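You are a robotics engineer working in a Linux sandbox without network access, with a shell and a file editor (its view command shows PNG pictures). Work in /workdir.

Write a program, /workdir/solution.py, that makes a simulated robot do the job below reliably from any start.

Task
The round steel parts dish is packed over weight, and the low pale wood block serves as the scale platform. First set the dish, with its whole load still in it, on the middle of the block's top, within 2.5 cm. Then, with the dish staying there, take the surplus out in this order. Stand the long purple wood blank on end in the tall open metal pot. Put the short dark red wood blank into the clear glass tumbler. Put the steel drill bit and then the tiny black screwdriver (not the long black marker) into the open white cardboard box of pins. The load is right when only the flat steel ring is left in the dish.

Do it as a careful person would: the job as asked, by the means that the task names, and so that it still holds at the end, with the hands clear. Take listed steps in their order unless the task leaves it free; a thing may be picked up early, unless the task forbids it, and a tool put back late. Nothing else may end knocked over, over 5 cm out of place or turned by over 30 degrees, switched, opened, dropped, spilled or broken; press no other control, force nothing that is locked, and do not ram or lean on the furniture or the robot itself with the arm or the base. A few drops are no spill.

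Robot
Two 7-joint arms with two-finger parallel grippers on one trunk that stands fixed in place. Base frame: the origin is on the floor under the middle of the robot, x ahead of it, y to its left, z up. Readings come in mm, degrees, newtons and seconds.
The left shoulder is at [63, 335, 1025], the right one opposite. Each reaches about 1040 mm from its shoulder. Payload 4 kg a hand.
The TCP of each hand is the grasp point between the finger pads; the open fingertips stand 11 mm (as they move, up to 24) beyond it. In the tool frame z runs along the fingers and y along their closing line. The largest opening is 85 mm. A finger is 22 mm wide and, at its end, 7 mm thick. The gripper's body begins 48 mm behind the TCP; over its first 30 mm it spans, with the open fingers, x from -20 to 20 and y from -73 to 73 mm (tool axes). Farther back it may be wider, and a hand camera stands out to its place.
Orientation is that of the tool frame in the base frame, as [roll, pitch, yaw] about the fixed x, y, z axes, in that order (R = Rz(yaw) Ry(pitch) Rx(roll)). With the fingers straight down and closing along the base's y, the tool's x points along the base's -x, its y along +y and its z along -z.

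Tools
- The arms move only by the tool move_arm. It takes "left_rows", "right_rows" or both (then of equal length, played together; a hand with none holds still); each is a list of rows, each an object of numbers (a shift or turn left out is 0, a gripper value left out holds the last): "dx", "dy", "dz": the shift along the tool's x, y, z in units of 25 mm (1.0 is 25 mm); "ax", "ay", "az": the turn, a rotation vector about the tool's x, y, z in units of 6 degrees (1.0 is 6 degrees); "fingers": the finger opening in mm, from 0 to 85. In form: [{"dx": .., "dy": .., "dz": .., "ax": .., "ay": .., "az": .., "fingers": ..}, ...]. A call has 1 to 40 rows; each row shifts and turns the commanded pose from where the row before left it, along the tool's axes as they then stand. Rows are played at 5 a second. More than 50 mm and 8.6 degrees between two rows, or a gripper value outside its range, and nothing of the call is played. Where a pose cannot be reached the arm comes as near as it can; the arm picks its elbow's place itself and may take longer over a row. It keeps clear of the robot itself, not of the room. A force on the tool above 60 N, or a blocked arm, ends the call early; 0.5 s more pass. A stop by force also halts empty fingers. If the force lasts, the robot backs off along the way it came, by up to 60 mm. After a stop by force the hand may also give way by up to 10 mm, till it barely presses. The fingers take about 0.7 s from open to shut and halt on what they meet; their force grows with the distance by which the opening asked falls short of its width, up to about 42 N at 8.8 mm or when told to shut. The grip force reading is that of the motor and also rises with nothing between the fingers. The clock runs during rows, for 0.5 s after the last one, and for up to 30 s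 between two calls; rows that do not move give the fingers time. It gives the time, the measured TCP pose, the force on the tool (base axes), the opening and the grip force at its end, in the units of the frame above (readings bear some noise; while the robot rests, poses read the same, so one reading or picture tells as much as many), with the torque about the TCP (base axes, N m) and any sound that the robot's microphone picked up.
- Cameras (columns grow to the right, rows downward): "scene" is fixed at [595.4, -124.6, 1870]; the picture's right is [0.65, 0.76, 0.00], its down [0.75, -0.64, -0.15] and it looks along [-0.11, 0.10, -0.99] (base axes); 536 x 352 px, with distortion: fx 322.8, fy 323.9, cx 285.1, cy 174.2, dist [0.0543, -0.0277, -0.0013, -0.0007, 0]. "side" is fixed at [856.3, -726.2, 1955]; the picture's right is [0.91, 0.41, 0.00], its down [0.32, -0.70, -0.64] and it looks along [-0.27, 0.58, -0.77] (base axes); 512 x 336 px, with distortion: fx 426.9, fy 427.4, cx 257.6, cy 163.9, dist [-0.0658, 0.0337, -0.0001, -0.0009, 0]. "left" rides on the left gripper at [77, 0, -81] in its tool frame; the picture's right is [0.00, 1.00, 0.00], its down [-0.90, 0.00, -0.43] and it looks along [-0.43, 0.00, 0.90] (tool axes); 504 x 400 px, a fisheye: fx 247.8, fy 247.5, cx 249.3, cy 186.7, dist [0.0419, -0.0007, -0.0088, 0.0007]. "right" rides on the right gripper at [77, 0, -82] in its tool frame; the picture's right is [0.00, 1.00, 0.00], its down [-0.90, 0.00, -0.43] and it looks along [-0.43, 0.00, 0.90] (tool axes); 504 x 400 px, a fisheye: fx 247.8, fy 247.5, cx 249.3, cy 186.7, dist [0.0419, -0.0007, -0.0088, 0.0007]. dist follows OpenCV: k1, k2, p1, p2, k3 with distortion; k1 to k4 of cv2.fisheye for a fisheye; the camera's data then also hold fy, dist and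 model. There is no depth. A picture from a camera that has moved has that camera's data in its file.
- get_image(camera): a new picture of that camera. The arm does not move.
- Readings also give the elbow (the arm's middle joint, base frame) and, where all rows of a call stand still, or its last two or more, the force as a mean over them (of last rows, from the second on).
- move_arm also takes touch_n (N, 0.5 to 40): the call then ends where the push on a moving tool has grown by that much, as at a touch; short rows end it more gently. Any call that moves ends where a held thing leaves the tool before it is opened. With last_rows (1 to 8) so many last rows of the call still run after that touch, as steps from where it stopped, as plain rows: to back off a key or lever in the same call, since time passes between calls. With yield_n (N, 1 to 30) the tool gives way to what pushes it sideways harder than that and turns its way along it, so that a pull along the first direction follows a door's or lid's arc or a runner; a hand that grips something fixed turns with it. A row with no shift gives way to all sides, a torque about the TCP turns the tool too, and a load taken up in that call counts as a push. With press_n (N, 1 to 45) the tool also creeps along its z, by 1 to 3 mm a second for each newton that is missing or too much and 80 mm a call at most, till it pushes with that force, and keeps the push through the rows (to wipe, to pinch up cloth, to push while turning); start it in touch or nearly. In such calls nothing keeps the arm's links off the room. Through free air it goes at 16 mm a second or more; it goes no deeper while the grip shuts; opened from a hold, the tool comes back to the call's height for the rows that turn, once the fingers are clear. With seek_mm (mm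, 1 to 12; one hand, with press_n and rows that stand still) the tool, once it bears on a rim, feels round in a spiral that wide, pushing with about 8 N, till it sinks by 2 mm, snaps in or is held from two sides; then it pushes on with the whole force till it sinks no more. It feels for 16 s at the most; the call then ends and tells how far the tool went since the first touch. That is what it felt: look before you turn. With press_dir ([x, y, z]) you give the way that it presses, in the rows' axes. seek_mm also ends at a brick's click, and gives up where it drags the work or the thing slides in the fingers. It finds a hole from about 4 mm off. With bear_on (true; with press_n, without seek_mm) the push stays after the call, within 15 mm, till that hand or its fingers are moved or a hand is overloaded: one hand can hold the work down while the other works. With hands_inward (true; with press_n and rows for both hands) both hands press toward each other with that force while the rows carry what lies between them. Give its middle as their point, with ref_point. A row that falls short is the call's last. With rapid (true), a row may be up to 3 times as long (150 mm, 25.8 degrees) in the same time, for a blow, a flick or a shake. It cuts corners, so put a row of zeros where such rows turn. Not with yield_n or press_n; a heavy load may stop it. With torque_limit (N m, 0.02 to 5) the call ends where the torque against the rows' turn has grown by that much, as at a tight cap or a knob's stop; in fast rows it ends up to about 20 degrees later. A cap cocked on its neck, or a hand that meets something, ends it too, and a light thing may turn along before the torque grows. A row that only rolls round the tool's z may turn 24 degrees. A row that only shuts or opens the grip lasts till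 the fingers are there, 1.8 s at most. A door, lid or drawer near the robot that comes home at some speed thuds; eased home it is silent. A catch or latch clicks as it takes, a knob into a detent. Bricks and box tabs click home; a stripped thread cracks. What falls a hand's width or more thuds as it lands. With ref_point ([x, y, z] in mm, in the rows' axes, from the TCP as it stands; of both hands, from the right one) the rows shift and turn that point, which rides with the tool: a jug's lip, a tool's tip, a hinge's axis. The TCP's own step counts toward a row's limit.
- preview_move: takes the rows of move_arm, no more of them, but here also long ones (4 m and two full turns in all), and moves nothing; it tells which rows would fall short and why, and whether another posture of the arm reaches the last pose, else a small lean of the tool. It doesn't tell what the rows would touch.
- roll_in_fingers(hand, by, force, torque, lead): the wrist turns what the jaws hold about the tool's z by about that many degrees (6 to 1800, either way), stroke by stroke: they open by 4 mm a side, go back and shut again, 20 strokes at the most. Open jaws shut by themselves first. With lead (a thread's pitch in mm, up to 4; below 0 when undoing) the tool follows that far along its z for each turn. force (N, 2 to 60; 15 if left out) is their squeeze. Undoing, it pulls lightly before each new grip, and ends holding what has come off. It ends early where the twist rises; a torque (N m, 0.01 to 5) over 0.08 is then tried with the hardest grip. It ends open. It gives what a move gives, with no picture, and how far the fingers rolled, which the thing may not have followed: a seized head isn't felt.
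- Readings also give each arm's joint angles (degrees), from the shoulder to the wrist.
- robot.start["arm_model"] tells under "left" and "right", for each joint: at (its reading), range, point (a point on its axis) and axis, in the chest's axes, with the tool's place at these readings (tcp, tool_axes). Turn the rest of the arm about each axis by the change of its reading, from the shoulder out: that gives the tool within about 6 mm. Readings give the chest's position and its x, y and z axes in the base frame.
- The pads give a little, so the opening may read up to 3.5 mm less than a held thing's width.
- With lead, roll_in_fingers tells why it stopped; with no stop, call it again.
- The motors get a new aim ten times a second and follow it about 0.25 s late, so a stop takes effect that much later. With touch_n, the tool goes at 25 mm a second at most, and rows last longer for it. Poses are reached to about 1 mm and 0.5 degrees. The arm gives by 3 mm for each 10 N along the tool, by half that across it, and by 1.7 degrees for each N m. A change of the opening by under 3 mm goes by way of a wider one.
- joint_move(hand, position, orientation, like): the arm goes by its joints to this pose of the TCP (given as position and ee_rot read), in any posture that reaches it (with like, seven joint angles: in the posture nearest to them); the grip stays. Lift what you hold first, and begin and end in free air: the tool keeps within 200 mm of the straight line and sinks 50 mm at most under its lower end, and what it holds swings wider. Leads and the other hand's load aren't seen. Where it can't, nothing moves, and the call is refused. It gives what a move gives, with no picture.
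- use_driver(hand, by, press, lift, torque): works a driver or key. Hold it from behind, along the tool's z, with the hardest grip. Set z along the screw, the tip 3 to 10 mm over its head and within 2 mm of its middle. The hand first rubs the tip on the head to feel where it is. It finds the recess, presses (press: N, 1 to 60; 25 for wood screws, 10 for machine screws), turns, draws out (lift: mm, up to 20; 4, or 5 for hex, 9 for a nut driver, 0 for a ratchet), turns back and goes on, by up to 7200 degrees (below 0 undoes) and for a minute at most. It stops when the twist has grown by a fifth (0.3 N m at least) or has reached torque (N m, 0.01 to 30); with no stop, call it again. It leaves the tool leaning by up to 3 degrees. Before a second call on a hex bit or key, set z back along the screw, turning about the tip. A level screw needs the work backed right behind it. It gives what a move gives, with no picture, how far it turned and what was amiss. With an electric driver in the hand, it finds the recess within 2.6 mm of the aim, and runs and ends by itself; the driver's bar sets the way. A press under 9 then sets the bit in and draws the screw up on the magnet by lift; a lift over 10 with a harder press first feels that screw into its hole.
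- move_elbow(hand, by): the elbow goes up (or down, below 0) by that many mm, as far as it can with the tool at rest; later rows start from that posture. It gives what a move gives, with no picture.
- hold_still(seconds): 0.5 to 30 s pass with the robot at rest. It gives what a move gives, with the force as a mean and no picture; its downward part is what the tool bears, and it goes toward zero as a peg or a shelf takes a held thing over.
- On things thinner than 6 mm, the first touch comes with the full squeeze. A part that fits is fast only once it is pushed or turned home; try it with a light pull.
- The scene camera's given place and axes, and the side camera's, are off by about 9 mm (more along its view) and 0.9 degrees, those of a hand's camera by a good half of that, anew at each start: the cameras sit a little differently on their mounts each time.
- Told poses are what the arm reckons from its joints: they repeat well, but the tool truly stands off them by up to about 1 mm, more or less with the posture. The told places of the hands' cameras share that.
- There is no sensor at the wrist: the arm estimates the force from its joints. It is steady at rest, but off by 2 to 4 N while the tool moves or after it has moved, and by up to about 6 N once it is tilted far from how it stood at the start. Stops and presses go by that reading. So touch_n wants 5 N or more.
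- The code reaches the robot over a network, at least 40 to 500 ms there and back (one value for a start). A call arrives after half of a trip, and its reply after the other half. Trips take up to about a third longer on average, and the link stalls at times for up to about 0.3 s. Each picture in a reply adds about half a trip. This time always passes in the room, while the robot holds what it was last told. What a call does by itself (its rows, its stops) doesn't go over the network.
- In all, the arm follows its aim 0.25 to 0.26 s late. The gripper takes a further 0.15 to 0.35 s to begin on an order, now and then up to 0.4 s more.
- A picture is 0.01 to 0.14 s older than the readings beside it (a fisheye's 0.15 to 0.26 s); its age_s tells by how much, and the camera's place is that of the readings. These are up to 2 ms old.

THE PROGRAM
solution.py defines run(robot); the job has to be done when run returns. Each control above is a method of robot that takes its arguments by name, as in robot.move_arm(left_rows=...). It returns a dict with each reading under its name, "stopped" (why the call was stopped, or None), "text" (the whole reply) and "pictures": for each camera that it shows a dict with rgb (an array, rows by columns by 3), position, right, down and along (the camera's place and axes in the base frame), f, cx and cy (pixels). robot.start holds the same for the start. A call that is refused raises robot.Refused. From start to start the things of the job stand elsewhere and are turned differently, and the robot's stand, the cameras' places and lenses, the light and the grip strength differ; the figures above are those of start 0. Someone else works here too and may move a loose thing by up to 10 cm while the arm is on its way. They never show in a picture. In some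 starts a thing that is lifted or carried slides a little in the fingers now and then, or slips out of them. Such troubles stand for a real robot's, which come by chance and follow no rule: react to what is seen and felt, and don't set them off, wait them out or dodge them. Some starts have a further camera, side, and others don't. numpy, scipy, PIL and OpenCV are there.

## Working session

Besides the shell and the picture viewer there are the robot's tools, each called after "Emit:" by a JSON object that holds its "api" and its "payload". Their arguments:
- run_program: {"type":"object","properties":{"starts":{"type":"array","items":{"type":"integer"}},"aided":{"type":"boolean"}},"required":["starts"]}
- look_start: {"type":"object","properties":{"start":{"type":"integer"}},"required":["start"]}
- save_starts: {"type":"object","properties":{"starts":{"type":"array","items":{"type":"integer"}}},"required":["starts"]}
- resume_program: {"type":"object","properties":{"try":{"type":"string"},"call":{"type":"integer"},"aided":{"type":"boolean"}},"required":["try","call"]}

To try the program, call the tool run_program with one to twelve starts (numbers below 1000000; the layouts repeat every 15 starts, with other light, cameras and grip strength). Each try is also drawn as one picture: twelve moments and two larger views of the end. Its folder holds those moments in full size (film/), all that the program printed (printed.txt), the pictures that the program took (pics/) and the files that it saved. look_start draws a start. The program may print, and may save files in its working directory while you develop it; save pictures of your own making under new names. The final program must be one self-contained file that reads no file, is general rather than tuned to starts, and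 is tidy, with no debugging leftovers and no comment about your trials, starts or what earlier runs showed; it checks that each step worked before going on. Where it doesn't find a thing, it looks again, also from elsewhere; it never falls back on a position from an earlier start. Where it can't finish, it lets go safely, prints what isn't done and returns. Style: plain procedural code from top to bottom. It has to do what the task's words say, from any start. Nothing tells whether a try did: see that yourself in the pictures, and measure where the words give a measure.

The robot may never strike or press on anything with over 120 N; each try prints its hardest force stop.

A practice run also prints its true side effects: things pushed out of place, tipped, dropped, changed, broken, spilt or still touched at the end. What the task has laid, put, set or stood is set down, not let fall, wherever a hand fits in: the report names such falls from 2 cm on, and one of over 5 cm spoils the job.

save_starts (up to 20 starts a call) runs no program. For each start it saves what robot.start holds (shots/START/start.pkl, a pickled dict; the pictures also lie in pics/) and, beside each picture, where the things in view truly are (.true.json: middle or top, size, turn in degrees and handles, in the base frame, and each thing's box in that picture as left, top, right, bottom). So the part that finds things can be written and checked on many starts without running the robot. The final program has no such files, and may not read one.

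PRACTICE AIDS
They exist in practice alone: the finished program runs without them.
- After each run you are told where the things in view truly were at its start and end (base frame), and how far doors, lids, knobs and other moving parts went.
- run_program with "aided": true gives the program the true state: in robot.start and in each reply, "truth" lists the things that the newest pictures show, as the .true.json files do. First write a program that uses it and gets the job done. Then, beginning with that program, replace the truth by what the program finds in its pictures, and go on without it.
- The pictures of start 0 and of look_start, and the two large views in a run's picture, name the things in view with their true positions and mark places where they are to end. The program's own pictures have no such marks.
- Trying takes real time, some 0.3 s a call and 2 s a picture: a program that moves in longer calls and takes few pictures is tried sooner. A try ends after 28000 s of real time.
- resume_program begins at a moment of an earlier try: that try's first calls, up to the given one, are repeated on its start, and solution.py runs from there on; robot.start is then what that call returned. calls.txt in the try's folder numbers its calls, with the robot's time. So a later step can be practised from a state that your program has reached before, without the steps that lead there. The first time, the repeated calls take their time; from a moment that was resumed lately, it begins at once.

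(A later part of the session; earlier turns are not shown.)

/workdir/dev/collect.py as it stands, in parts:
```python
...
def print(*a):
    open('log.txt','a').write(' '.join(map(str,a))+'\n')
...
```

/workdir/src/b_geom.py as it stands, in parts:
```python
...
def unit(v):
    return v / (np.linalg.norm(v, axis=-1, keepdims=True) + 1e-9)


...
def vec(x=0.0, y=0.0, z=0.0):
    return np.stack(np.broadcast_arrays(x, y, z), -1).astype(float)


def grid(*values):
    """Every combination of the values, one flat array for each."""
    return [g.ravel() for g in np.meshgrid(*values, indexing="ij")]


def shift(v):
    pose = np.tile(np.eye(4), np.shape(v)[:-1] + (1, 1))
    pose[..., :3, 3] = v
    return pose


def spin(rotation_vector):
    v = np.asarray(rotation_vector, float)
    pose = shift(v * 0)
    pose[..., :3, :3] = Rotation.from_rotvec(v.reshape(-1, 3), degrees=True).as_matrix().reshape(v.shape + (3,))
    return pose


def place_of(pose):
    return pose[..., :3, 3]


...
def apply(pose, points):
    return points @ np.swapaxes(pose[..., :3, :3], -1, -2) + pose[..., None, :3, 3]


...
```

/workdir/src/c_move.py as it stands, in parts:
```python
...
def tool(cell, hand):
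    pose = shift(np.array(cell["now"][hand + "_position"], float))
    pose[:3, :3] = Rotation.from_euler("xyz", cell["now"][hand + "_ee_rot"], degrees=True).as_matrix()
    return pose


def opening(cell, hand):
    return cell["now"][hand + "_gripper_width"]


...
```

```bash
cd /workdir && cat dev/collect.py dev/cam.py dev/t2.py dev/sheet2.py && ls runs/007_start22 && cat shots/0/pics/*scene*.true.json | head -c 3000
```

```text
import pickle, time
def print(*a):
    open('log.txt','a').write(' '.join(map(str,a))+'\n')
CAM = shift(vec(76.7, 0, -81.7)) @ spin(vec(y=-25.46)) @ spin(vec(z=90))
def cam_pose(pos, az, lean):
    T = pointing(az, lean + 25.46) @ CAM
    T[..., :3, 3] = pos
    return T @ np.linalg.inv(CAM)
def travel(cell, hand, goal, fingers=None):
    path = line(tool(cell, hand), goal, 45)
    t=cell['now']['t']
    if reachable(cell, hand, path): s = follow(cell, hand, np.concatenate([path,path[-1:],path[-1:]]), fingers); how='line'
    else: swing(cell, hand, goal); s=None; how='swing'
    print(hand, how, s, place_of(goal).round(), round(cell['now']['t']-t,1), np.round(cell['now'][hand+'_joint angles']), posture(cell,hand,goal)[0].round())
    watch(cell, cell['now'])
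def watch(cell, r):
    for t in r.get('truth', []):
        if 'centre' not in t: continue
        old = cell['truth'].get(t['name'])
        if old and np.linalg.norm(np.subtract(old['centre'], t['centre'])) > 3: print('MOVED', t['name'], old['centre'], old.get('yaw'), t['centre'], t.get('yaw'), 't', cell['now']['t'])
        cell['truth'][t['name']] = t
def snap(cell, cam, name):
    r = cell['robot'].get_image(camera=cam); watch(cell, r)
    pickle.dump(dict(pictures=r['pictures'], truth=dict(cell['truth']), state={k: v for k, v in cell['now'].items() if k not in ('pictures', 'truth')}), open(name + '.pkl', 'wb'))
def view(cell, hand, target, dist):
    sh = np.array([63, 335 if hand == 'left' else -335, 0])
    az, ang = grid(heading(target - sh) + np.array([-30, 0, 30]), np.arange(0, 50, 8))
    pos = target - dist * pointing(az, ang)[:, :3, 2]
    T = cam_pose(pos, az, ang - 8)
    return T[np.argmin(posture(cell, hand, T)[1] + ang / 15)]
def run(robot):
    cell = dict(robot=robot, now=dict(robot.start), arms=robot.start['arm_model'], truth={})
    watch(cell, robot.start)
    unwind_wrists(cell); print(cell['now']['t'])
    for hand, y, az in (('left', 190, -10), ('right', -250, 10)):
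        travel(cell, hand, cam_pose(vec(520, y, 1330), 0, 0)); snap(cell, hand, hand + '1')
        travel(cell, hand, cam_pose(vec(700, y * 0.6, 1310), az * 1.5, 12)); snap(cell, hand, hand + '2')
        if hand == 'left': travel(cell, hand, shift(vec(420, 400, 1200)) @ pointing(0, 10))
    for n, h in (('steel parts dish', 42), ('tin pot', 100), ('box of panel pins', 52), ('low wood block', 45), ('tumbler', 92)):
        c = vec(*cell['truth'][n]['centre'][:2], 900 + h)
        travel(cell, 'right', view(cell, 'right', c, 1190 - c[2] + 20)); snap(cell, 'right', n.split()[-1])
    snap(cell, 'scene', 'scene')
    if abs(cell['truth']['tumbler']['centre'][1]+202)<2 and cell['truth']['tumbler']['centre'][0]>600:
        travel(cell,'right',shift(vec(540,-20,1090))@pointing(0,0),22)
        travel(cell,'left',shift(vec(540,220,1170))@pointing(-90,100)); snap(cell,'left','hand1')
        travel(cell,'right',shift(vec(540,-20,1090))@pointing(90,0),22); snap(cell,'left','hand2')
    print('done')
import numpy as np, cv2, pickle
from scipy.spatial.transform import Rotation as Rot
def load(path):
    r=pickle.load(open(path,'rb')); p=list(r['pictures'].values())[0]; return r,p
def axes(p): return np.array([p['right'],p['down'],p['along']],float).T
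def project(p,X):
    c=(np.asarray(X,float)-p['position'])@axes(p)
    x,y,z=c[...,0],c[...,1],c[...,2]; k=p['dist']
    if p['model']=='fisheye':
        r=np.hypot(x,y)+1e-9; t=np.arctan2(r,z); t2=t*t
        s=t*(1+t2*(k[0]+t2*(k[1]+t2*(k[2]+t2*k[3]))))/r
        u,v=x*s,y*s
    else:
        x,y=x/z,y/z; r2=x*x+y*y; s=1+r2*(k[0]+r2*(k[1]+r2*k[4]))
        u=x*s+2*k[2]*x*y+k[3]*(r2+2*x*x); v=y*s+k[2]*(r2+2*y*y)+2*k[3]*x*y
    return np.stack([u*p['f']+p['cx'],v*p['fy']+p['cy']],-1)
def ortho(p,c,half,res,z):
    n=int(half/res); a=np.arange(-n,n+1)*res
    X,Y=np.meshgrid(c[0]-a,c[1]-a,indexing='ij')
    uv=project(p,np.stack([X,Y,X*0+z],-1)).astype(np.float32)
    return cv2.remap(p['rgb'],uv[...,0],uv[...,1],cv2.INTER_CUBIC)
def rays(p,uv):
    uv=np.asarray(uv,float); K=np.array([[p['f'],0,p['cx']],[0,p['fy'],p['cy']],[0,0,1]])
    if p['model']=='fisheye': n=cv2.fisheye.undistortPoints(uv.reshape(-1,1,2),K,np.array(p['dist']))[:,0]
    else: n=cv2.undistortPoints(uv.reshape(-1,1,2),K,np.array(p['dist']))[:,0]
    d=np.c_[n,np.ones(len(n))]@axes(p).T
    return d/np.linalg.norm(d,axis=1)[:,None]
import sys,time; sys.path.insert(0,'dev')
from cam import *
from scipy.optimize import least_squares
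from itertools import combinations
def adj(p,x):
    q=dict(p); A=axes(p); q['position']=p['position']+A@x[:3]; B=A@Rot.from_rotvec(np.radians(x[3:6])).as_matrix()
    q['right'],q['down'],q['along']=B.T; return q
def hit(p,uv,z):
    d=rays(p,uv); return p['position']+d*((z-p['position'][2])/d[:,2])[:,None]
def calib(P,who,c,half=330):
    X=np.zeros(13); X[12]=900
    for it,rad in enumerate((18,5,4)):
        Q=[adj(p,X[6*w:6*w+6]) for p,w in zip(P,who)]
        O=[];V=[]
        for q in Q:
            o=ortho(q,c,half,1.0,X[12]).astype(np.float32)+1
            g=np.log(o.mean(2)+5); O.append(cv2.GaussianBlur(g,(0,0),0.9)-cv2.GaussianBlur(g,(0,0),4))
            b=cv2.GaussianBlur(o,(0,0),1.5)
            V.append(cv2.erode(((b[...,0]>1.4*b[...,2])&(b[...,0]>60)).astype(np.uint8),np.ones((57,57)),borderValue=0))
        M=[]
        for i,j in combinations(range(len(P)),2):
            m=[]
            for a in range(50,2*half-50,25):
                for b in range(50,2*half-50,25):
                    if not(V[i][a,b] and V[j][a,b]): continue
                    s=cv2.matchTemplate(O[j][a-22-rad:a+23+rad,b-22-rad:b+23+rad],O[i][a-22:a+23,b-22:b+23],cv2.TM_CCOEFF_NORMED)
                    u,v=np.unravel_index(s.argmax(),s.shape)
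                    if s[u,v]<0.7 or min(u,v)==0 or max(u,v)==2*rad: continue
                    w=s[u-1:u+2,v-1:v+2]
                    g=np.array([w[2,1]-w[0,1],w[1,2]-w[1,0]])/2
                    xy=(w[2,2]+w[0,0]-w[0,2]-w[2,0])/4
                    H=-np.array([[w[2,1]+w[0,1]-2*w[1,1],xy],[xy,w[1,2]+w[1,0]-2*w[1,1]]])
                    e,E=np.linalg.eigh(H)
                    if e[0]<=1e-4: continue
                    d=np.clip(np.linalg.solve(H,g),-1,1)+[u-rad,v-rad]
                    pa=np.array([c[0]+half-a,c[1]+half-b,X[12]]); pb=pa-[d[0],d[1],0]
                    m.append((project(Q[i],pa),project(Q[j],pb),(E*np.sqrt(e/e[1])).T))
            if m: M.append((i,j,*map(np.array,zip(*m))))
        def res(x):
            Q=[adj(p,x[6*w:6*w+6]) for p,w in zip(P,who)]
            r=[np.einsum('nab,nb->na',W,(hit(Q[i],a,x[12])-hit(Q[j],b,x[12]))[:,:2]).ravel() for i,j,a,b,W in M]
            return np.concatenate(r+[x[:12]/np.tile([20,20,20,2,2,2],2),[(x[12]-900)/30]])
        s=least_squares(res,X,loss='soft_l1',f_scale=0.5); s=least_squares(res,s.x,loss='cauchy',f_scale=0.5); X=s.x
        print(it,[(i,j,len(a)) for i,j,a,b,W in M],X.round(2),np.median(abs(res(X)[1:-13:2])))
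    return X
if __name__=='__main__':
    P=[load(f'runs/003_start0/{n}.pkl')[1] for n in 'abcdeghijk']; who=[0]*6+[1]*4
    t=time.time(); X=calib(P,who,(700,0),400); print(time.time()-t)
    np.save('dev/cal0.npy',X)
import sys,pickle,cv2,numpy as np,glob
out=sys.argv[1]; sc=float(sys.argv[2]); cols=int(sys.argv[3]); ims=[]
for f in sys.argv[4:]:
    r=pickle.load(open(f,'rb'))
    for c,p in r['pictures'].items():
        im=np.zeros((400,504,3),np.uint8); a=p['rgb'][:,:504,::-1]; im[:a.shape[0],:a.shape[1]]=a
        im=cv2.resize(im,None,fx=sc,fy=sc,interpolation=cv2.INTER_CUBIC if sc>1 else cv2.INTER_AREA); cv2.putText(im,f[-24:-4],(5,15),0,0.5,(0,255,255),1); ims.append(im)
while len(ims)%cols: ims.append(ims[0]*0)
cv2.imwrite(out,np.vstack([np.hstack(ims[i:i+cols]) for i in range(0,len(ims),cols)]))
block.pkl
calls.txt
dish.pkl
film
film.png
hand1.pkl
hand2.pkl
left1.pkl
left2.pkl
log.txt
pics
pins.pkl
pot.pkl
printed.txt
right1.pkl
right2.pkl
scene.pkl
solution.py
tumbler.pkl
{"time_s": 0.0, "things": [{"name": "steel parts dish", "centre": [662.0, 170.0, 921.0], "size": [150.0, 146.0, 42.0], "yaw": -90.0, "tilt": 0, "foot_top_z": [900.0, 942.0], "box": [351, 146, 404, 198]}, {"name": "low wood block", "centre": [526.0, -184.0, 922.0], "size": [76.0, 76.0, 45.0], "yaw": 122.0, "tilt": 0, "foot_top_z": [900.0, 945.0], "box": [235, 198, 269, 233]}, {"name": "purple wood blank", "centre": [662.0, 169.0, 936.0], "size": [127.0, 22.0, 21.0], "yaw": -90.0, "tilt": 84, "foot_top_z": [920.0, 952.0], "box": [358, 155, 396, 189]}, {"name": "tin pot", "centre": [666.0, -72.0, 950.0], "size": [72.0, 72.0, 100.0], "yaw": 108.0, "tilt": 0, "foot_top_z": [900.0, 1000.0], "box": [301, 214, 330, 243]}, {"name": "red hardwood blank", "centre": [692.0, 177.0, 924.0], "size": [56.0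, 22.0, 21.0], "yaw": -91.0, "tilt": 0, "foot_top_z": [914.0, 935.0], "box": [374, 170, 395, 188]}, {"name": "tumbler", "centre": [538.0, -325.0, 946.0], "size": [80.0, 78.0, 92.0], "yaw": 100.0, "tilt": 0, "foot_top_z": [900.0, 992.0], "box": [195, 239, 231, 270]}, {"name": "20 mm Forstner bit", "centre": [656.0, 148.0, 922.0], "size": [20.0, 20.0, 91.0], "yaw": -109.0, "tilt": 94, "foot_top_z": [907.0, 937.0], "box": [363, 160, 373, 192]}, {"name": "box of panel pins", "centre": [508.0, 47.0, 926.0], "size": [112.0, 72.0, 52.0], "yaw": -102.0, "tilt": 0, "foot_top_z": [900.0, 952.0], "box": [288, 142, 331, 178]}, {"name": "mini screwdriver", "centre": [662.0, 207.0, 918.0], "size": [9.0, 9.0, 88.0], "yaw": -87.0, "tilt": 91, "foot_top_z": [912.0, 924.0], "box": [374, 153, 395, 177]}]}
```

```bash
cd /workdir && python3 dev/sheet2.py viz/s1.png 1 3 runs/007_start22/{left1,left2,right1,right2,dish,pot,pins,block,tumbler}.pkl && python3 dev/sheet2.py viz/s2.png 0.75 4 runs/007_start2[3-9]/{left1,right1}.pkl runs/007_start30/{left1,right1}.pkl
```

```text
(no output)
```

View /workdir/viz/s1.png

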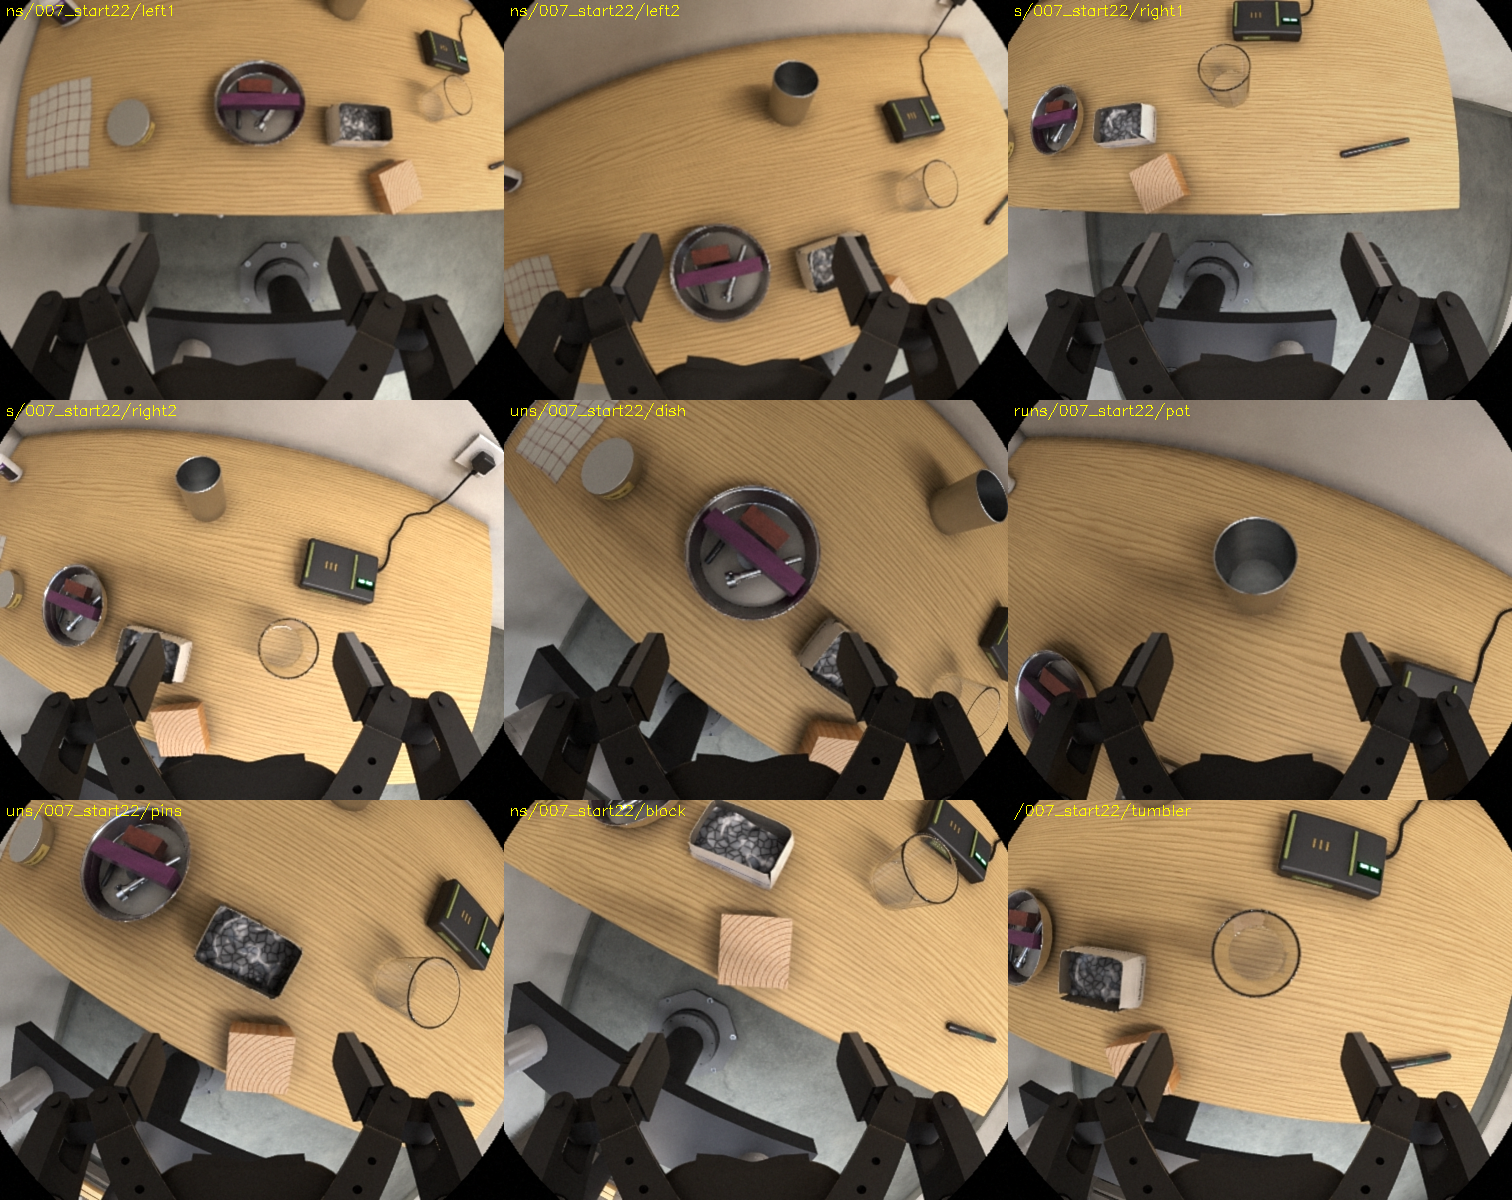

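View /workdir/viz/s2.png

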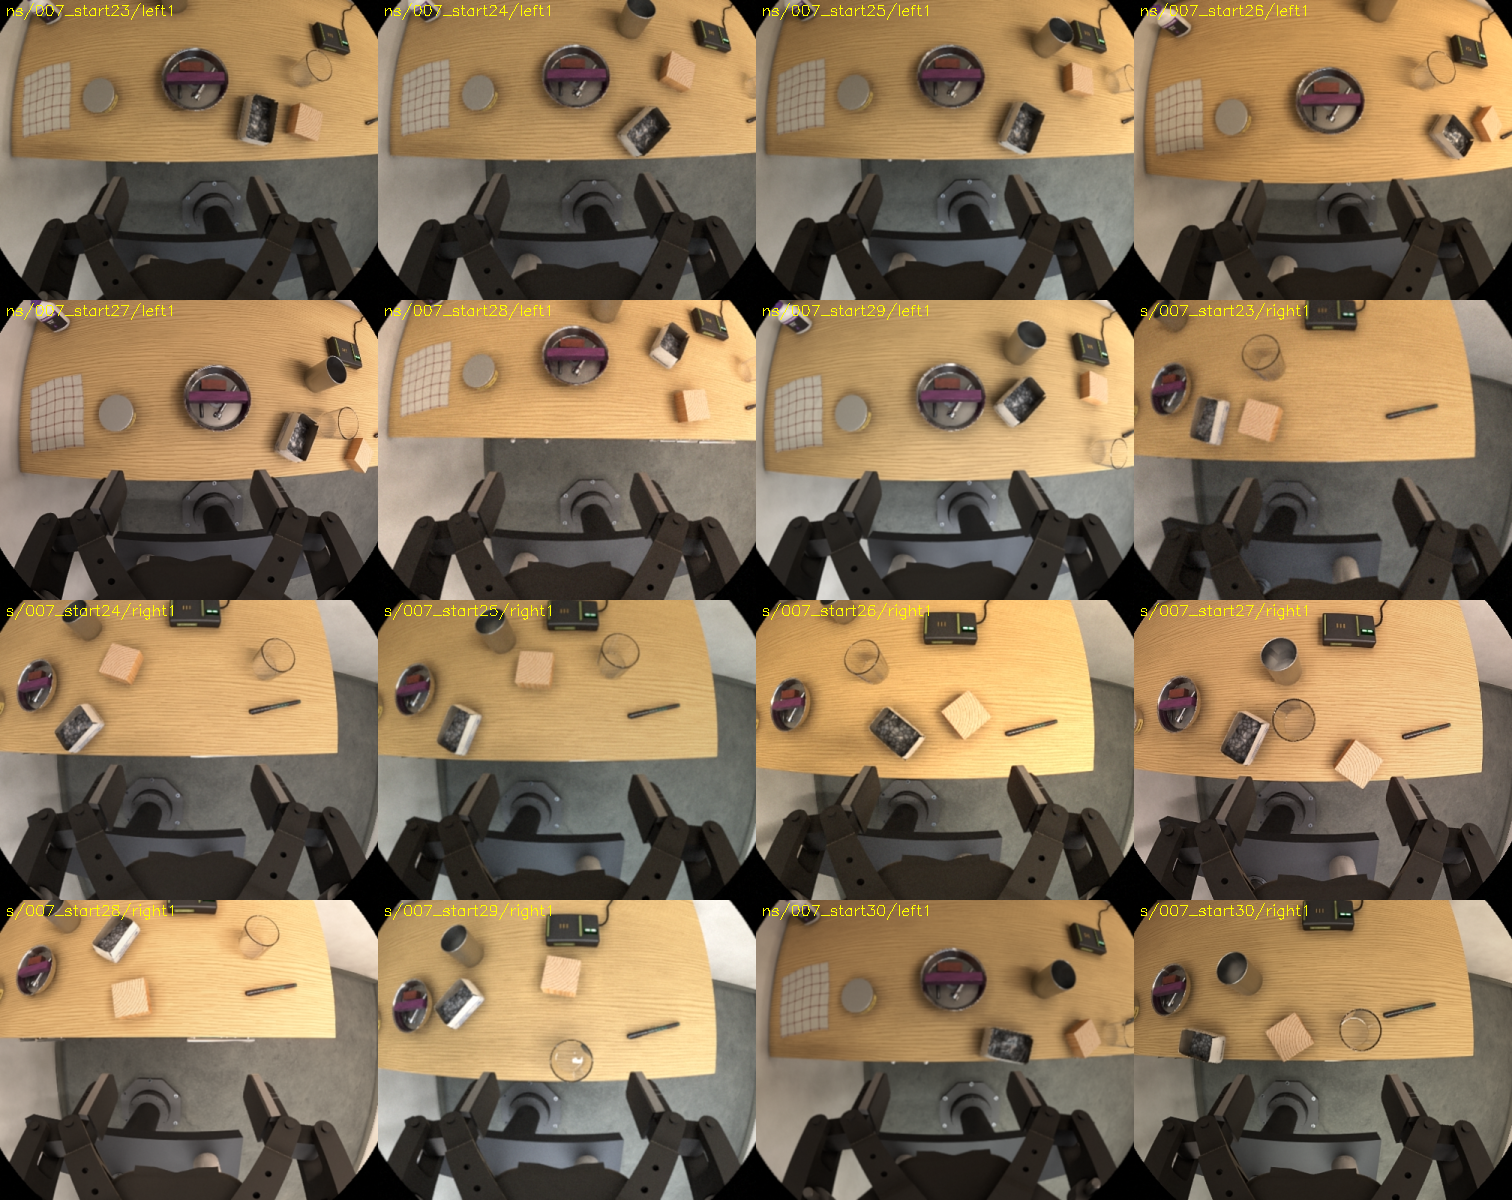

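```bash
cd /workdir && cat > src/a_head.py <<'EOF'
"""Sets the loaded parts dish on the wood block, then sorts its surplus into pot, tumbler and pin box.

Lengths are in mm and angles in degrees, in the robot's base frame. A pose is a 4 x 4 matrix, and most
helpers take whole stacks of poses. A thing's pose is that of its middle, with x along its length.
The dict `cell` holds the robot, its readings and what has been seen.
"""
import cv2
import numpy as np
from scipy.spatial.transform import Rotation

HANDS = ("right", "left")
UP = np.array([0.0, 0.0, 1.0])
BENCH = 900.0

# Half sizes; for vessels also the depth of the hollow and how the wall flares.
HALF = {"dish": (75, 75, 21), "block": (38, 38, 22.5), "pot": (36, 36, 50), "tumbler": (40, 40, 46),
        "box": (56, 36, 26), "purple": (63.5, 11, 10.5), "red": (28, 11, 10.5),
        "bit": (45.5, 5, 5), "screwdriver": (44, 4.5, 4.5)}
DEPTH = {"dish": 28, "pot": 96, "tumbler": 80, "box": 48}
FLARE = {"dish": 0.4, "tumbler": 0.06}
ROUND = ("dish", "pot", "tumbler")
EOF
cat > src/d_shape.py <<'EOF'


# ---------------------------------------------------------------- shapes and clearance

def fingertip(width):
    """How far the fingertips stand beyond the TCP at this opening."""
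    return 11 + 0.94 * (np.sqrt(57.15 ** 2 - (width / 2 - 4.9) ** 2) - 43)


def hand_balls(width):
    """The gripper as balls (x, y, z, radius) in the tool frame."""
    pad, tip = width / 2, fingertip(width)
    bend = np.arcsin(37.6 / 57.15) - np.arcsin((pad - 4.9) / 57.15) - 0.12
    knuckle = (30.6 + 31.7 * np.cos(bend), -83.4 + 31.7 * np.sin(bend))
    links = [((pad + 3.5, tip - 3.5), (pad + 3.5, tip - 35), 7, (-7.5, 0, 7.5), 3.5),
             ((pad + 8, tip - 12), (pad + 8, tip - 36), 4, (-4, 4), 4.5),
             ((pad + 9, tip - 45), (12.7, -77), 4, (-12, 12), 7.0),
             ((pad + 16, tip - 47), (pad + 25, tip - 51), 2, (-7, 7), 7.0),
             ((pad + 25, tip - 51), knuckle, 6, (-7, 7), 7.5),
             ((20, -68), (20, -90), 2, (0,), 22.0)]
    balls = [(x, side * y, z, radius) for a, b, count, xs, radius in links
             for y, z in np.linspace(a, b, count) for x in xs for side in (1, -1)]
    body = [(0, 0, -112, 38), (0, 0, -145, 45), (0, 0, -190, 48), (0, 0, -240, 48), (80, 0, -101, 25),
            (50, 0, -115, 22), (-42, 0, -100, 22), (58, 24, -154, 26), (58, -24, -154, 26)]
    return np.array(balls + body)


def thing_balls(name):
    """A loose part as a row of balls in its own frame."""
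    length, radius = HALF[name][0], HALF[name][1] * 1.15
    x = np.linspace(0.6 * radius - length, length - 0.6 * radius, 9)
    return np.c_[vec(x), np.where((name == "bit") & (x < -30), 10.0, radius)]


def distance_to(name, pose, points):
    """Distance of points from a solid thing, or from a vessel's wall and floor."""
    local = (points - place_of(pose)) @ pose[:3, :3]
    half = np.array(HALF[name])
    above = local[..., 2] - half[2]
    if name in ROUND:
        aside = np.hypot(local[..., 0], local[..., 1]) - half[0]
    else:
        a, b = np.abs(local[..., 0]) - half[0], np.abs(local[..., 1]) - half[1]
        aside = np.where((a > 0) & (b > 0), np.hypot(a, b), np.maximum(a, b))
    aside = aside - FLARE.get(name, 0) * np.minimum(above, 0)
    over = np.maximum(above + DEPTH.get(name, 0), -above - 2 * half[2])
    solid = np.where((aside > 0) & (over > 0), np.hypot(aside, over), np.maximum(aside, over))
    wall = np.hypot(aside + 1, np.maximum(np.abs(local[..., 2]) - half[2], 0)) - 1
    return np.minimum(solid, wall)


def clearance(things, poses, balls):
    """For each pose, the smallest gap between the balls riding on it and the things."""
    points = apply(poses, balls[:, :3])
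    gaps = np.full(points.shape[:-1], 99.0)
    for name, pose in things.items():
        gaps = np.minimum(gaps, distance_to(name, pose, points))
    return (gaps - balls[:, 3]).min(-1)
EOF
cat > src/e_view.py <<'EOF'


# ---------------------------------------------------------------- pictures

def pixels(view, points):
    local = ((points - place_of(view["pose"])) @ view["pose"][:3, :3]).astype(np.float32)
    off_axis = np.hypot(local[..., 0], local[..., 1]) + 1e-6
    angle = np.minimum(np.arctan2(off_axis, local[..., 2]), 1.4)
    k = view["dist"]
    if view["model"] == "fisheye":
        radius = angle * np.polyval([k[3], k[2], k[1], k[0], 1], angle ** 2)
    else:
        radius = np.tan(angle) * np.polyval([k[1], k[0], 1], np.tan(np.minimum(angle, 0.8)) ** 2)
    scale = (radius / off_axis)[..., None] * [view["f"], view["fy"]]
    return (local[..., :2] * scale + [view["cx"], view["cy"]]).astype(np.float32)


def sample(view, points, layer="tone"):
    """The picture's values where these points appear; NaN where they are hidden or outside it."""
    where = pixels(view, points).reshape(-1, points.shape[-2], 2)
    values = cv2.remap(view[layer], where, None, cv2.INTER_LINEAR, borderValue=(np.nan,) * 4)
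    return values.reshape(points.shape[:-1] + view[layer].shape[2:])


def average(values, axis=None, prior=0.0):
    """Mean of the values that are not NaN; prior counts as that many zeros."""
    return np.nansum(values, axis) / (np.sum(~np.isnan(values), axis) + prior + 1e-9)


def covered(view, pose, balls):
    """Picture mask of the balls riding on the pose."""
    mask = np.zeros(view["rgb"].shape[:2], np.uint8)
    points = apply(pose, balls[:, :3])
    sight = (points - place_of(view["pose"])) @ view["pose"][:3, :3]
    for (u, v), local, radius in zip(pixels(view, points), sight, balls[:, 3]):
        if local[2] > 1.2 * radius:
            cv2.circle(mask, (int(u), int(v)), int(view["f"] * (radius + 3) / np.linalg.norm(local)), 1, -1)
    return mask > 0


def make_view(cell, camera, picture):
    """A picture with its corrected pose and its tone: log brightness, red/green and green/blue against the bench."""
    pose = shift(np.array(picture["position"], float))
    pose[:3, :3] = np.transpose([picture["right"], picture["down"], picture["along"]])
    view = dict(picture, pose=pose @ cell["mounts"].get(camera, np.eye(4)))
    smooth = cv2.GaussianBlur(picture["rgb"].astype(np.float32), (0, 0), 0.6)
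    view["grey"] = smooth.mean(-1)
    view["tone"] = np.log(smooth + 10) @ np.float32([[1 / 3, 1, 0], [1 / 3, -1, 1], [1 / 3, 0, -1]])
    if camera in HANDS:
        rows, columns = np.indices(view["grey"].shape)
        view["tone"][np.hypot(columns - view["cx"], rows - view["cy"]) > 1.1 * view["f"]] = np.nan
    for hand in HANDS:
        view["tone"][covered(view, tool(cell, hand), hand_balls(opening(cell, hand)))] = np.nan
    bench = sample(view, vec(*grid(np.arange(450, 1000, 12), np.arange(-600, 600, 12)), BENCH))
    bench = bench[bench[:, 1] + bench[:, 2] > 0.35]
    view["tone"] -= np.median(bench, 0) if len(bench) else 0
    return view


def best_fit(score, start, spread, rounds=10, count=200):
    """The parameters near start with the highest score, by ever narrower sampling."""
    random = np.random.default_rng(0)
    best, spread = np.array(start, float), np.array(spread, float)
    for _ in range(rounds):
        trials = best + spread * random.standard_normal((count, len(best)))
        trials[0] = best
        elite = trials[np.argsort(-score(trials))[:count // 12]]
        best, spread = elite.mean(0), 0.7 * elite.std(0) + 0.3 * spread
    return best, score(best[None])[0]


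def mount_error(view, tool_pose):
    """How a hand camera sits off its told place, from the outline of the open finger pads."""
    corners = np.array([(-11, 42.5, -24), (-11, 42.5, 11), (11, 42.5, 11), (11, 49.5, 11), (11, 49.5, 2)])
    edges = [np.linspace(a, b, count + 2)[1:-1] for a, b, count in zip(corners, corners[1:], (14, 14, 5, 5))]
    outline = np.concatenate(edges + [edge * [1, -1, 1] for edge in edges])
    along = np.concatenate([np.gradient(edge, axis=0) for edge in edges] * 2) * np.sign(outline[:, 1:2]) ** [0, 1, 0]
    local = apply(np.linalg.inv(view["pose"]) @ tool_pose, outline)
    across = unit(np.cross(local, along @ tool_pose[:3, :3].T @ view["pose"][:3, :3])) * np.sign(outline[:, 1:2])

    def mount(p):
        return shift(p[..., :3]) @ spin(vec(z=p[..., 3]))

    def contrast(p, gap):
        to_base = view["pose"] @ np.linalg.inv(mount(p))
        outer, inner = (sample(view, apply(to_base, local + side * gap * across), "grey") for side in (1, -1))
        return average(np.tanh((outer - inner) / (outer + inner + 10) * 2), -1) - 0.0005 * p[:, 3] ** 2

    rough, _ = best_fit(lambda p: contrast(p, 1.5), [0, 0, 0, 0], [4, 4, 4, 0.3], 6, 600)
    fine, quality = best_fit(lambda p: contrast(p, 0.45), rough, [1, 1, 1.5, 0.4])
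    return mount(fine), quality
EOF
cat > dev/off.py <<'EOF'
import pickle,glob,sys,time,numpy as np,cv2,os,warnings
for f in sorted(glob.glob('/workdir/src/*.py')): exec(compile(open(f).read(),f,'exec'))
NAMES={'dish':'steel parts dish','block':'low wood block','purple':'purple wood blank','red':'red hardwood blank','pot':'tin pot','tumbler':'tumbler','bit':'20 mm Forstner bit','box':'box of panel pins','screwdriver':'mini screwdriver'}
RUNS=sorted(glob.glob('/workdir/runs/00[67]_*'))
def load(path,mounts={}):
    r=pickle.load(open(path,'rb')); cam,p=list(r['pictures'].items())[0]
    cell=dict(now=r['state'],mounts=mounts,held=None,things={})
    t=r['truth']; t={x['name']:x for x in t} if isinstance(t,list) else t
    v=make_view(cell,cam,p); v['cam']=cam; v['cell']=cell; v['truth']={k:t[n] for k,n in NAMES.items() if n in t}
    return v
def sheet(ims,cols,out):
    h=max(i.shape[0] for i in ims); w=max(i.shape[1] for i in ims)
    ims=[np.pad(i,((0,h-i.shape[0]),(0,w-i.shape[1]),(0,0))) for i in ims]
    while len(ims)%cols: ims.append(ims[0]*0)
    cv2.imwrite(out,np.vstack([np.hstack(ims[i:i+cols]) for i in range(0,len(ims),cols)])[...,::-1])
np.set_printoptions(precision=2,suppress=True,linewidth=200)
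EOF
cat > dev/p1.py <<'EOF'
exec(open('/workdir/dev/off.py').read())
ims=[]
for r in RUNS:
    s=r[-7:]
    for names in (('left2','left1'),('right2','pot','dish','tumbler')):
        for n in names:
            v=load(f'{r}/{n}.pkl'); t=time.time(); m,q=mount_error(v,tool(v['cell'],v['cam']))
            s+=f" |{n[:3]} {m[0,3]:4.1f} {m[1,3]:4.1f} {m[2,3]:4.1f} {np.degrees(m[1,0]):4.1f} q{q:.2f}"
    print(s)
    if len(ims)<2:
        im=v['rgb'].copy(); im[np.isnan(v['tone'][...,0]),2]=200; ims.append(im)
print(time.time()-t)
sheet(ims,2,'viz/a.png')
EOF
python3 dev/p1.py
```

```text
start16 |lef -7.0  3.9 -7.4  0.3 q0.14 |lef -3.8  8.4 -7.6  0.8 q0.12 |rig 20.4  6.0 -0.1  0.0 q0.06 |pot 20.0 16.5 -5.0 -0.9 q0.15 |dis 17.6 -2.6  5.4 -1.5 q0.05 |tum  5.7 -2.0 -11.6  0.3 q0.12
start17 |lef 10.8  6.4  2.8 -0.5 q0.09 |lef  4.9 -6.6  0.9  0.1 q0.08 |rig  6.3  0.8  3.3 -0.1 q0.07 |pot 12.7  4.5 -1.6 -0.9 q0.21 |dis  2.3 -5.4 -3.1  0.5 q0.08 |tum -0.6 -0.1 -7.2 -0.9 q0.14
start18 |lef -13.1  6.6 -3.2 -0.1 q0.15 |lef 19.7  8.6 -0.7 -0.9 q0.14 |rig -11.9  8.6 -0.6  0.7 q0.17 |pot -12.8  5.9  1.6  1.0 q0.09 |dis -13.6  5.2  5.6 -0.3 q0.09 |tum  4.1 -3.0 -12.1  0.1 q0.12
start19 |lef -5.5  8.0 -5.9 -0.2 q0.13 |lef -4.2  8.8 -9.3  1.5 q0.10 |rig -1.0  9.9 -8.8  0.9 q0.13 |pot -3.0  3.1 -4.6  0.4 q0.11 |dis -4.1  1.3 -4.5  0.6 q0.14 |tum  2.4 12.3 -1.6  0.9 q0.16
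start20 |lef -15.2 -0.0 -0.6  0.1 q0.10 |lef -23.6 -4.2  2.5 -1.0 q0.01 |rig -25.1  2.4  1.5  0.3 q0.13 |pot -20.8  6.9 -1.2  1.4 q0.14 |dis  6.2  8.3  0.9  0.9 q0.02 |tum -12.3  7.7 -0.6 -0.2 q0.08
start21 |lef -9.1 13.2  2.8  0.5 q0.14 |lef 23.5  7.0 -1.5 -1.4 q0.13 |rig  1.3  3.0  0.9  1.3 q0.03 |pot 20.0 -1.9 -4.3 -1.1 q0.15 |dis  7.9  3.5 -5.3  0.1 q0.14 |tum -6.7  6.0  3.9  0.9 q0.14
start22 |lef -5.8 10.6 -1.0  0.1 q0.13 |lef -7.3  4.4  3.6  0.5 q0.09 |rig -12.0  6.6 -4.7  0.3 q0.13 |pot -10.7  7.4 -5.7  1.0 q0.10 |dis -9.2  6.2  2.6  1.0 q0.11 |tum -19.4  9.3 -0.6  0.5 q0.13
start23 |lef -8.6  5.6 -4.0  0.3 q0.12 |lef -7.5  4.6 -1.0  1.1 q0.08 |rig  7.8  5.8  2.7  0.2 q0.09 |pot  8.4  6.2 -1.6 -0.0 q0.09 |dis  4.8  7.0  9.0 -0.2 q0.14 |tum  8.4  6.7 -0.6 -0.1 q0.13
start24 |lef  5.8  8.1 -1.8  0.7 q0.11 |lef  8.3  2.1  2.7  0.6 q0.09 |rig 19.6 11.3  3.8 -0.1 q0.12 |pot 19.4 -0.9 -5.8 -0.5 q0.11 |dis  9.9 10.1  1.0 -1.2 q0.10 |tum 20.8 10.0  0.5 -0.7 q0.14
start25 |lef -7.7  8.6  3.4  0.2 q0.12 |lef -6.6  3.6  4.6 -0.2 q0.03 |rig -8.4 10.5  0.9  0.5 q0.11 |pot -12.9  8.1 -5.4  0.2 q0.09 |dis -11.3  7.1  3.7 -0.1 q0.10 |tum -13.2  3.9  0.7  0.1 q0.10
start26 |lef 13.2  4.9 -0.7 -1.2 q0.13 |lef  6.4 -0.2 -4.3 -0.4 q0.11 |rig -15.0  7.4  1.2  0.6 q0.15 |pot 12.4 10.5 -0.6 -0.5 q0.09 |dis -11.4 12.6  2.3  0.4 q0.10 |tum -23.3 13.8 -4.9  0.6 q0.16
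start27 |lef -16.5  7.0 -7.1  0.7 q0.11 |lef 12.9  8.6 -8.5 -0.1 q0.12 |rig 22.7  6.2  2.8  0.1 q0.21 |pot  7.9 -4.6  2.6 -0.0 q0.08 |dis  1.4  0.9 -8.6  0.1 q0.09 |tum  3.3 -6.0 -8.9 -0.9 q0.19
start28 |lef 22.4  6.5 -8.2 -1.1 q0.10 |lef 15.1  2.5 -9.5 -0.6 q0.12 |rig -10.2  4.9 -11.4  0.2 q0.11 |pot -4.2  8.3  4.7 -0.2 q0.13 |dis -6.9  2.7 -1.7  1.2 q0.10 |tum -5.2  8.8 -4.0  1.1 q0.11
start29 |lef -10.9 13.4  1.2  0.6 q0.11 |lef 16.7  3.0 -8.5 -0.6 q0.11 |rig -4.4 -1.1  6.4 -0.0 q0.07 |pot -6.2 -1.1  1.8  0.6 q0.07 |dis -9.9  7.5  5.4 -0.4 q0.10 |tum -1.5 15.5 12.7  0.1 q0.09
start30 |lef 14.5  6.0 -9.8 -1.5 q0.10 |lef  9.5 -12.3  2.4 -1.0 q0.11 |rig -7.0  9.4 -1.0  0.2 q0.13 |pot -4.7 10.7  4.7  0.2 q0.11 |dis -8.0  4.9 -0.8  1.4 q0.11 |tum -3.4  9.4 10.5  0.7 q0.16
0.09299302101135254
```

View /workdir/viz/a.png

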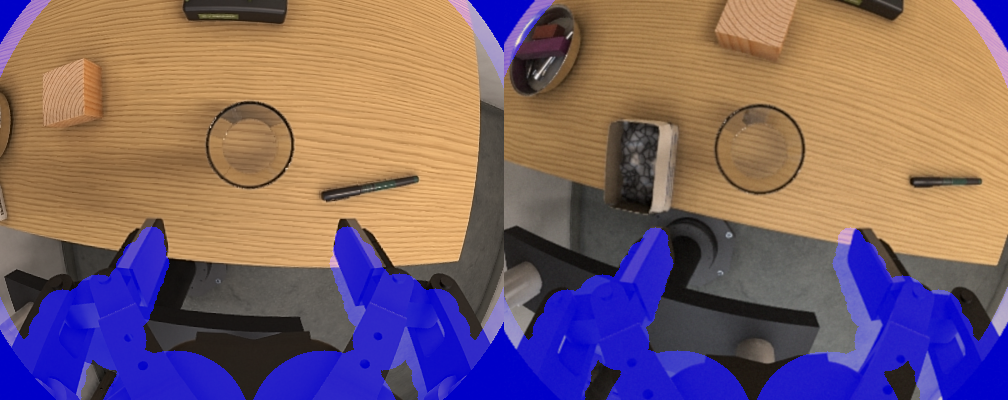

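```bash
cd /workdir && python3 - <<'EOF'
s=open('src/e_view.py').read()
a=s.index('def mount_error')
s=s[:a]+'''def mount_error(view, tool_pose):
    """How a hand camera sits off its told place, from the outline of the open finger pads."""
    corners = np.array([(-11, 42.5, -24), (-11, 42.5, 11), (11, 42.5, 11), (11, 49.5, 11), (11, 49.5, 2)])
    to_camera = np.linalg.inv(view["pose"]) @ tool_pose
    outline, across = [], []
    for side in (1, -1):
        ends = apply(to_camera, corners * [1, side, 1])
        for a, b, count in zip(ends, ends[1:], (14, 14, 5, 5)):
            outline += list(np.linspace(a, b, count + 2)[1:-1])
            across += [side * unit(np.cross(b, a))] * count

    def mount(p):
        return shift(p[..., :3]) @ spin(vec(z=p[..., 3]))

    def contrast(p, gap):
        to_base = view["pose"] @ np.linalg.inv(mount(p))
        outer, inner = (sample(view, apply(to_base, outline + way * gap * np.array(across)), "grey") for way in (1, -1))
        return average(np.tanh((outer - inner) / (outer + inner + 10) * 2), -1) - 0.0005 * p[:, 3] ** 2

    rough, _ = best_fit(lambda p: contrast(p, 1.5), [0, 0, 0, 0], [4, 4, 4, 0.3], 6, 600)
    fine, quality = best_fit(lambda p: contrast(p, 0.45), rough, [1, 1, 1.5, 0.4])
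    return mount(fine), quality
'''
open('src/e_view.py','w').write(s)
s=open('src/d_shape.py').read()
s=s.replace("((20, -68), (20, -90), 2, (0,), 22.0)]","((0, -60), (28, -60), 3, (-9, 9), 12.0),\n             ((20, -74), (20, -92), 2, (0,), 24.0)]")
open('src/d_shape.py','w').write(s)
EOF
cat > dev/p1.py <<'EOF'
exec(open('/workdir/dev/off.py').read())
ims=[]
for r in RUNS:
    s=r[-2:]
    for names in (('left2','left1'),('right2','pot','dish')):
        for n in names:
            v=load(f'{r}/{n}.pkl'); t=time.time(); m,q=mount_error(v,tool(v['cell'],v['cam']))
            s+=f" |{m[0,3]:4.1f} {m[1,3]:4.1f} {m[2,3]:4.1f} {np.degrees(m[1,0]):4.1f} q{q:.2f}"
    print(s)
    if len(ims)<2:
        v=load(f'{r}/{n}.pkl',{'right':m})
        im=v['rgb'].copy(); im[np.isnan(v['tone'][...,0]),2]=200; ims.append(im)
print(time.time()-t)
sheet(ims,2,'viz/a.png')
EOF
python3 dev/p1.py
```

```text
16 | 4.1 -0.9 -4.1 -0.2 q0.36 | 4.3 -0.5 -4.8 -0.6 q0.24 |-1.2  7.1 -1.7  0.1 q0.45 |-0.8  6.3 -0.8  0.2 q0.47 |-0.8  5.4 -2.6  0.7 q0.39
17 |-4.1  4.1  7.1  0.0 q0.48 |-3.7  4.2  6.9  0.4 q0.33 |-4.0  3.9  5.8 -0.6 q0.46 |-4.2  3.9  6.1 -0.4 q0.44 |-4.1  2.3  5.6  0.5 q0.44
18 |-0.5  0.6 -1.1 -0.3 q0.47 |-0.5  0.9 -1.5 -0.4 q0.26 |-0.0  0.6  2.5  0.3 q0.48 |-0.3  0.7  2.7  0.1 q0.48 | 0.5 -0.0  2.3  0.8 q0.45
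19 | 4.9 -0.9 -2.6  0.4 q0.42 | 4.9 -0.3 -2.9  0.3 q0.25 | 7.6 -1.6 -1.4  0.0 q0.49 | 8.6 -1.4 -1.1  0.1 q0.49 | 7.3 -3.2 -1.3 -0.0 q0.30
20 | 3.1 -2.5 13.6  0.6 q0.39 | 1.0 -5.6  7.6  0.9 q0.21 | 1.0 -0.5  4.2  0.5 q0.41 | 1.7  0.1  4.5  0.5 q0.46 | 1.0 -2.0  3.3  0.6 q0.30
21 |-0.6  2.2  3.7 -0.4 q0.34 |-1.1 -2.2 -1.0  1.2 q0.24 |-1.7 -6.8 -0.8 -0.0 q0.45 |-1.8 -6.6 -0.7 -0.0 q0.45 |-2.9 -8.7  1.2 -0.9 q0.29
22 | 2.8 -0.2  2.8 -0.4 q0.31 | 2.8 -0.8  2.9 -0.7 q0.30 | 1.1 -1.6  0.3  0.9 q0.36 | 0.9 -0.4  0.9  0.1 q0.47 | 0.9 -1.7  0.6 -0.2 q0.42
23 | 0.4 -2.8 -6.4  0.1 q0.32 | 0.3 -1.9 -6.8  0.0 q0.25 |-4.3 -0.8  6.8  0.1 q0.43 |-4.2 -0.8  6.6  0.0 q0.41 |-4.4 -1.8  6.6  0.3 q0.41
24 |-5.6  0.1  0.8 -0.1 q0.32 |-5.5  1.1  1.1 -0.1 q0.26 |-1.2  4.6 -0.9  0.1 q0.45 |-0.9  5.1 -0.9 -0.0 q0.47 |-0.8  4.2 -0.9  0.5 q0.46
25 | 0.1 -1.0 -2.1 -0.1 q0.34 |-0.2 -0.2 -1.8 -0.2 q0.29 | 1.6 -0.1  3.8  0.4 q0.41 | 1.2  0.3  4.0  0.4 q0.42 | 0.6  0.8  4.2 -0.3 q0.46
26 |-4.0 -3.7 -1.7  0.5 q0.40 |-4.3 -4.4 -2.0  0.3 q0.24 |-0.1  4.5  1.5  0.4 q0.45 |-0.2  4.5  1.6  0.3 q0.49 | 0.9  3.8  2.0  0.8 q0.48
27 |-1.3  2.9 -0.9  0.2 q0.48 |-1.1  2.9 -1.2  0.5 q0.35 |-1.1 -1.0  5.1 -0.1 q0.48 |-2.3 -2.9 -0.2  0.6 q0.40 |-0.6 -2.5  4.3  0.5 q0.33
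28 |-2.2  0.9  1.5 -0.1 q0.38 |-1.9  1.6  0.4 -0.5 q0.26 | 4.3 -0.8  1.1  0.2 q0.45 | 4.6 -0.9  0.6  0.2 q0.31 | 5.0 -1.2  1.0  0.4 q0.45
29 |-0.5  2.8  3.2  0.5 q0.34 |-0.6  2.4  2.9  0.4 q0.36 | 3.1  2.2  1.7  0.3 q0.35 | 2.8  1.9  1.7  0.2 q0.35 | 2.3  2.5  1.8  0.5 q0.37
30 |-3.1 -0.6 -7.4  1.4 q0.28 |-3.9 -0.4 -8.3  0.7 q0.30 | 3.1 -1.1  2.3  0.3 q0.43 | 3.4 -2.1  1.4  1.0 q0.42 | 3.5 -0.6  2.7  0.3 q0.52
0.08629584312438965
```

View /workdir/viz/a.png

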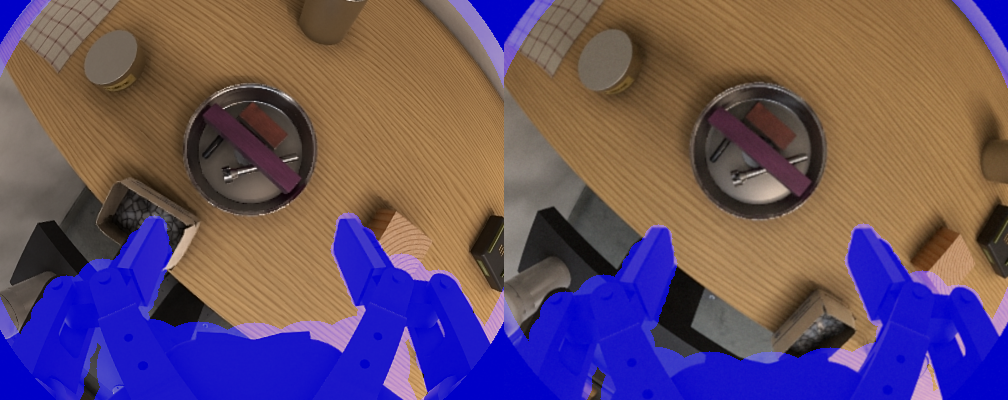

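```bash
cd /workdir && cat > dev/p1.py <<'EOF'
exec(open('/workdir/dev/off.py').read())
ims=[]
for r,names in ((RUNS[4],('left1','left2')),(RUNS[5],('left1','left2')),(RUNS[11],('right1','right2'))):
    V=[load(f'{r}/{n}.pkl') for n in names]
    v=V[-1]; v['grey']=np.mean([w['grey'] for w in V],0); T=tool(v['cell'],v['cam']); m,q=mount_error(v,T); print(m[:3,3],q)
    v['pose']=v['pose']@m
    im=cv2.resize(np.clip(np.mean([w['rgb'] for w in V],0)*1.6,0,255).astype(np.uint8),None,fx=5,fy=5,interpolation=cv2.INTER_CUBIC)
    corners = np.array([(-11, 42.5, -24), (-11, 42.5, 11), (11, 42.5, 11), (11, 49.5, 11), (11, 49.5, 2)])
    for s in (1,-1):
        for a,b in zip(corners,corners[1:]):
            for p in pixels(v,apply(T,np.linspace(a,b,6)*[1,s,1])): cv2.circle(im,tuple((p*5+2).round().astype(int)),1,(255,0,0),-1)
    ims.append(im[205*5:315*5,90*5:410*5])
sheet(ims,1,'viz/a.png')
EOF
python3 dev/p1.py
```

```text
[ 3.12 -2.46 13.57] 0.35348701546746164
[-0.65  2.27  3.63] 0.3270941782832534
[-1.19 -0.5   4.93] 0.43429839936979936
```

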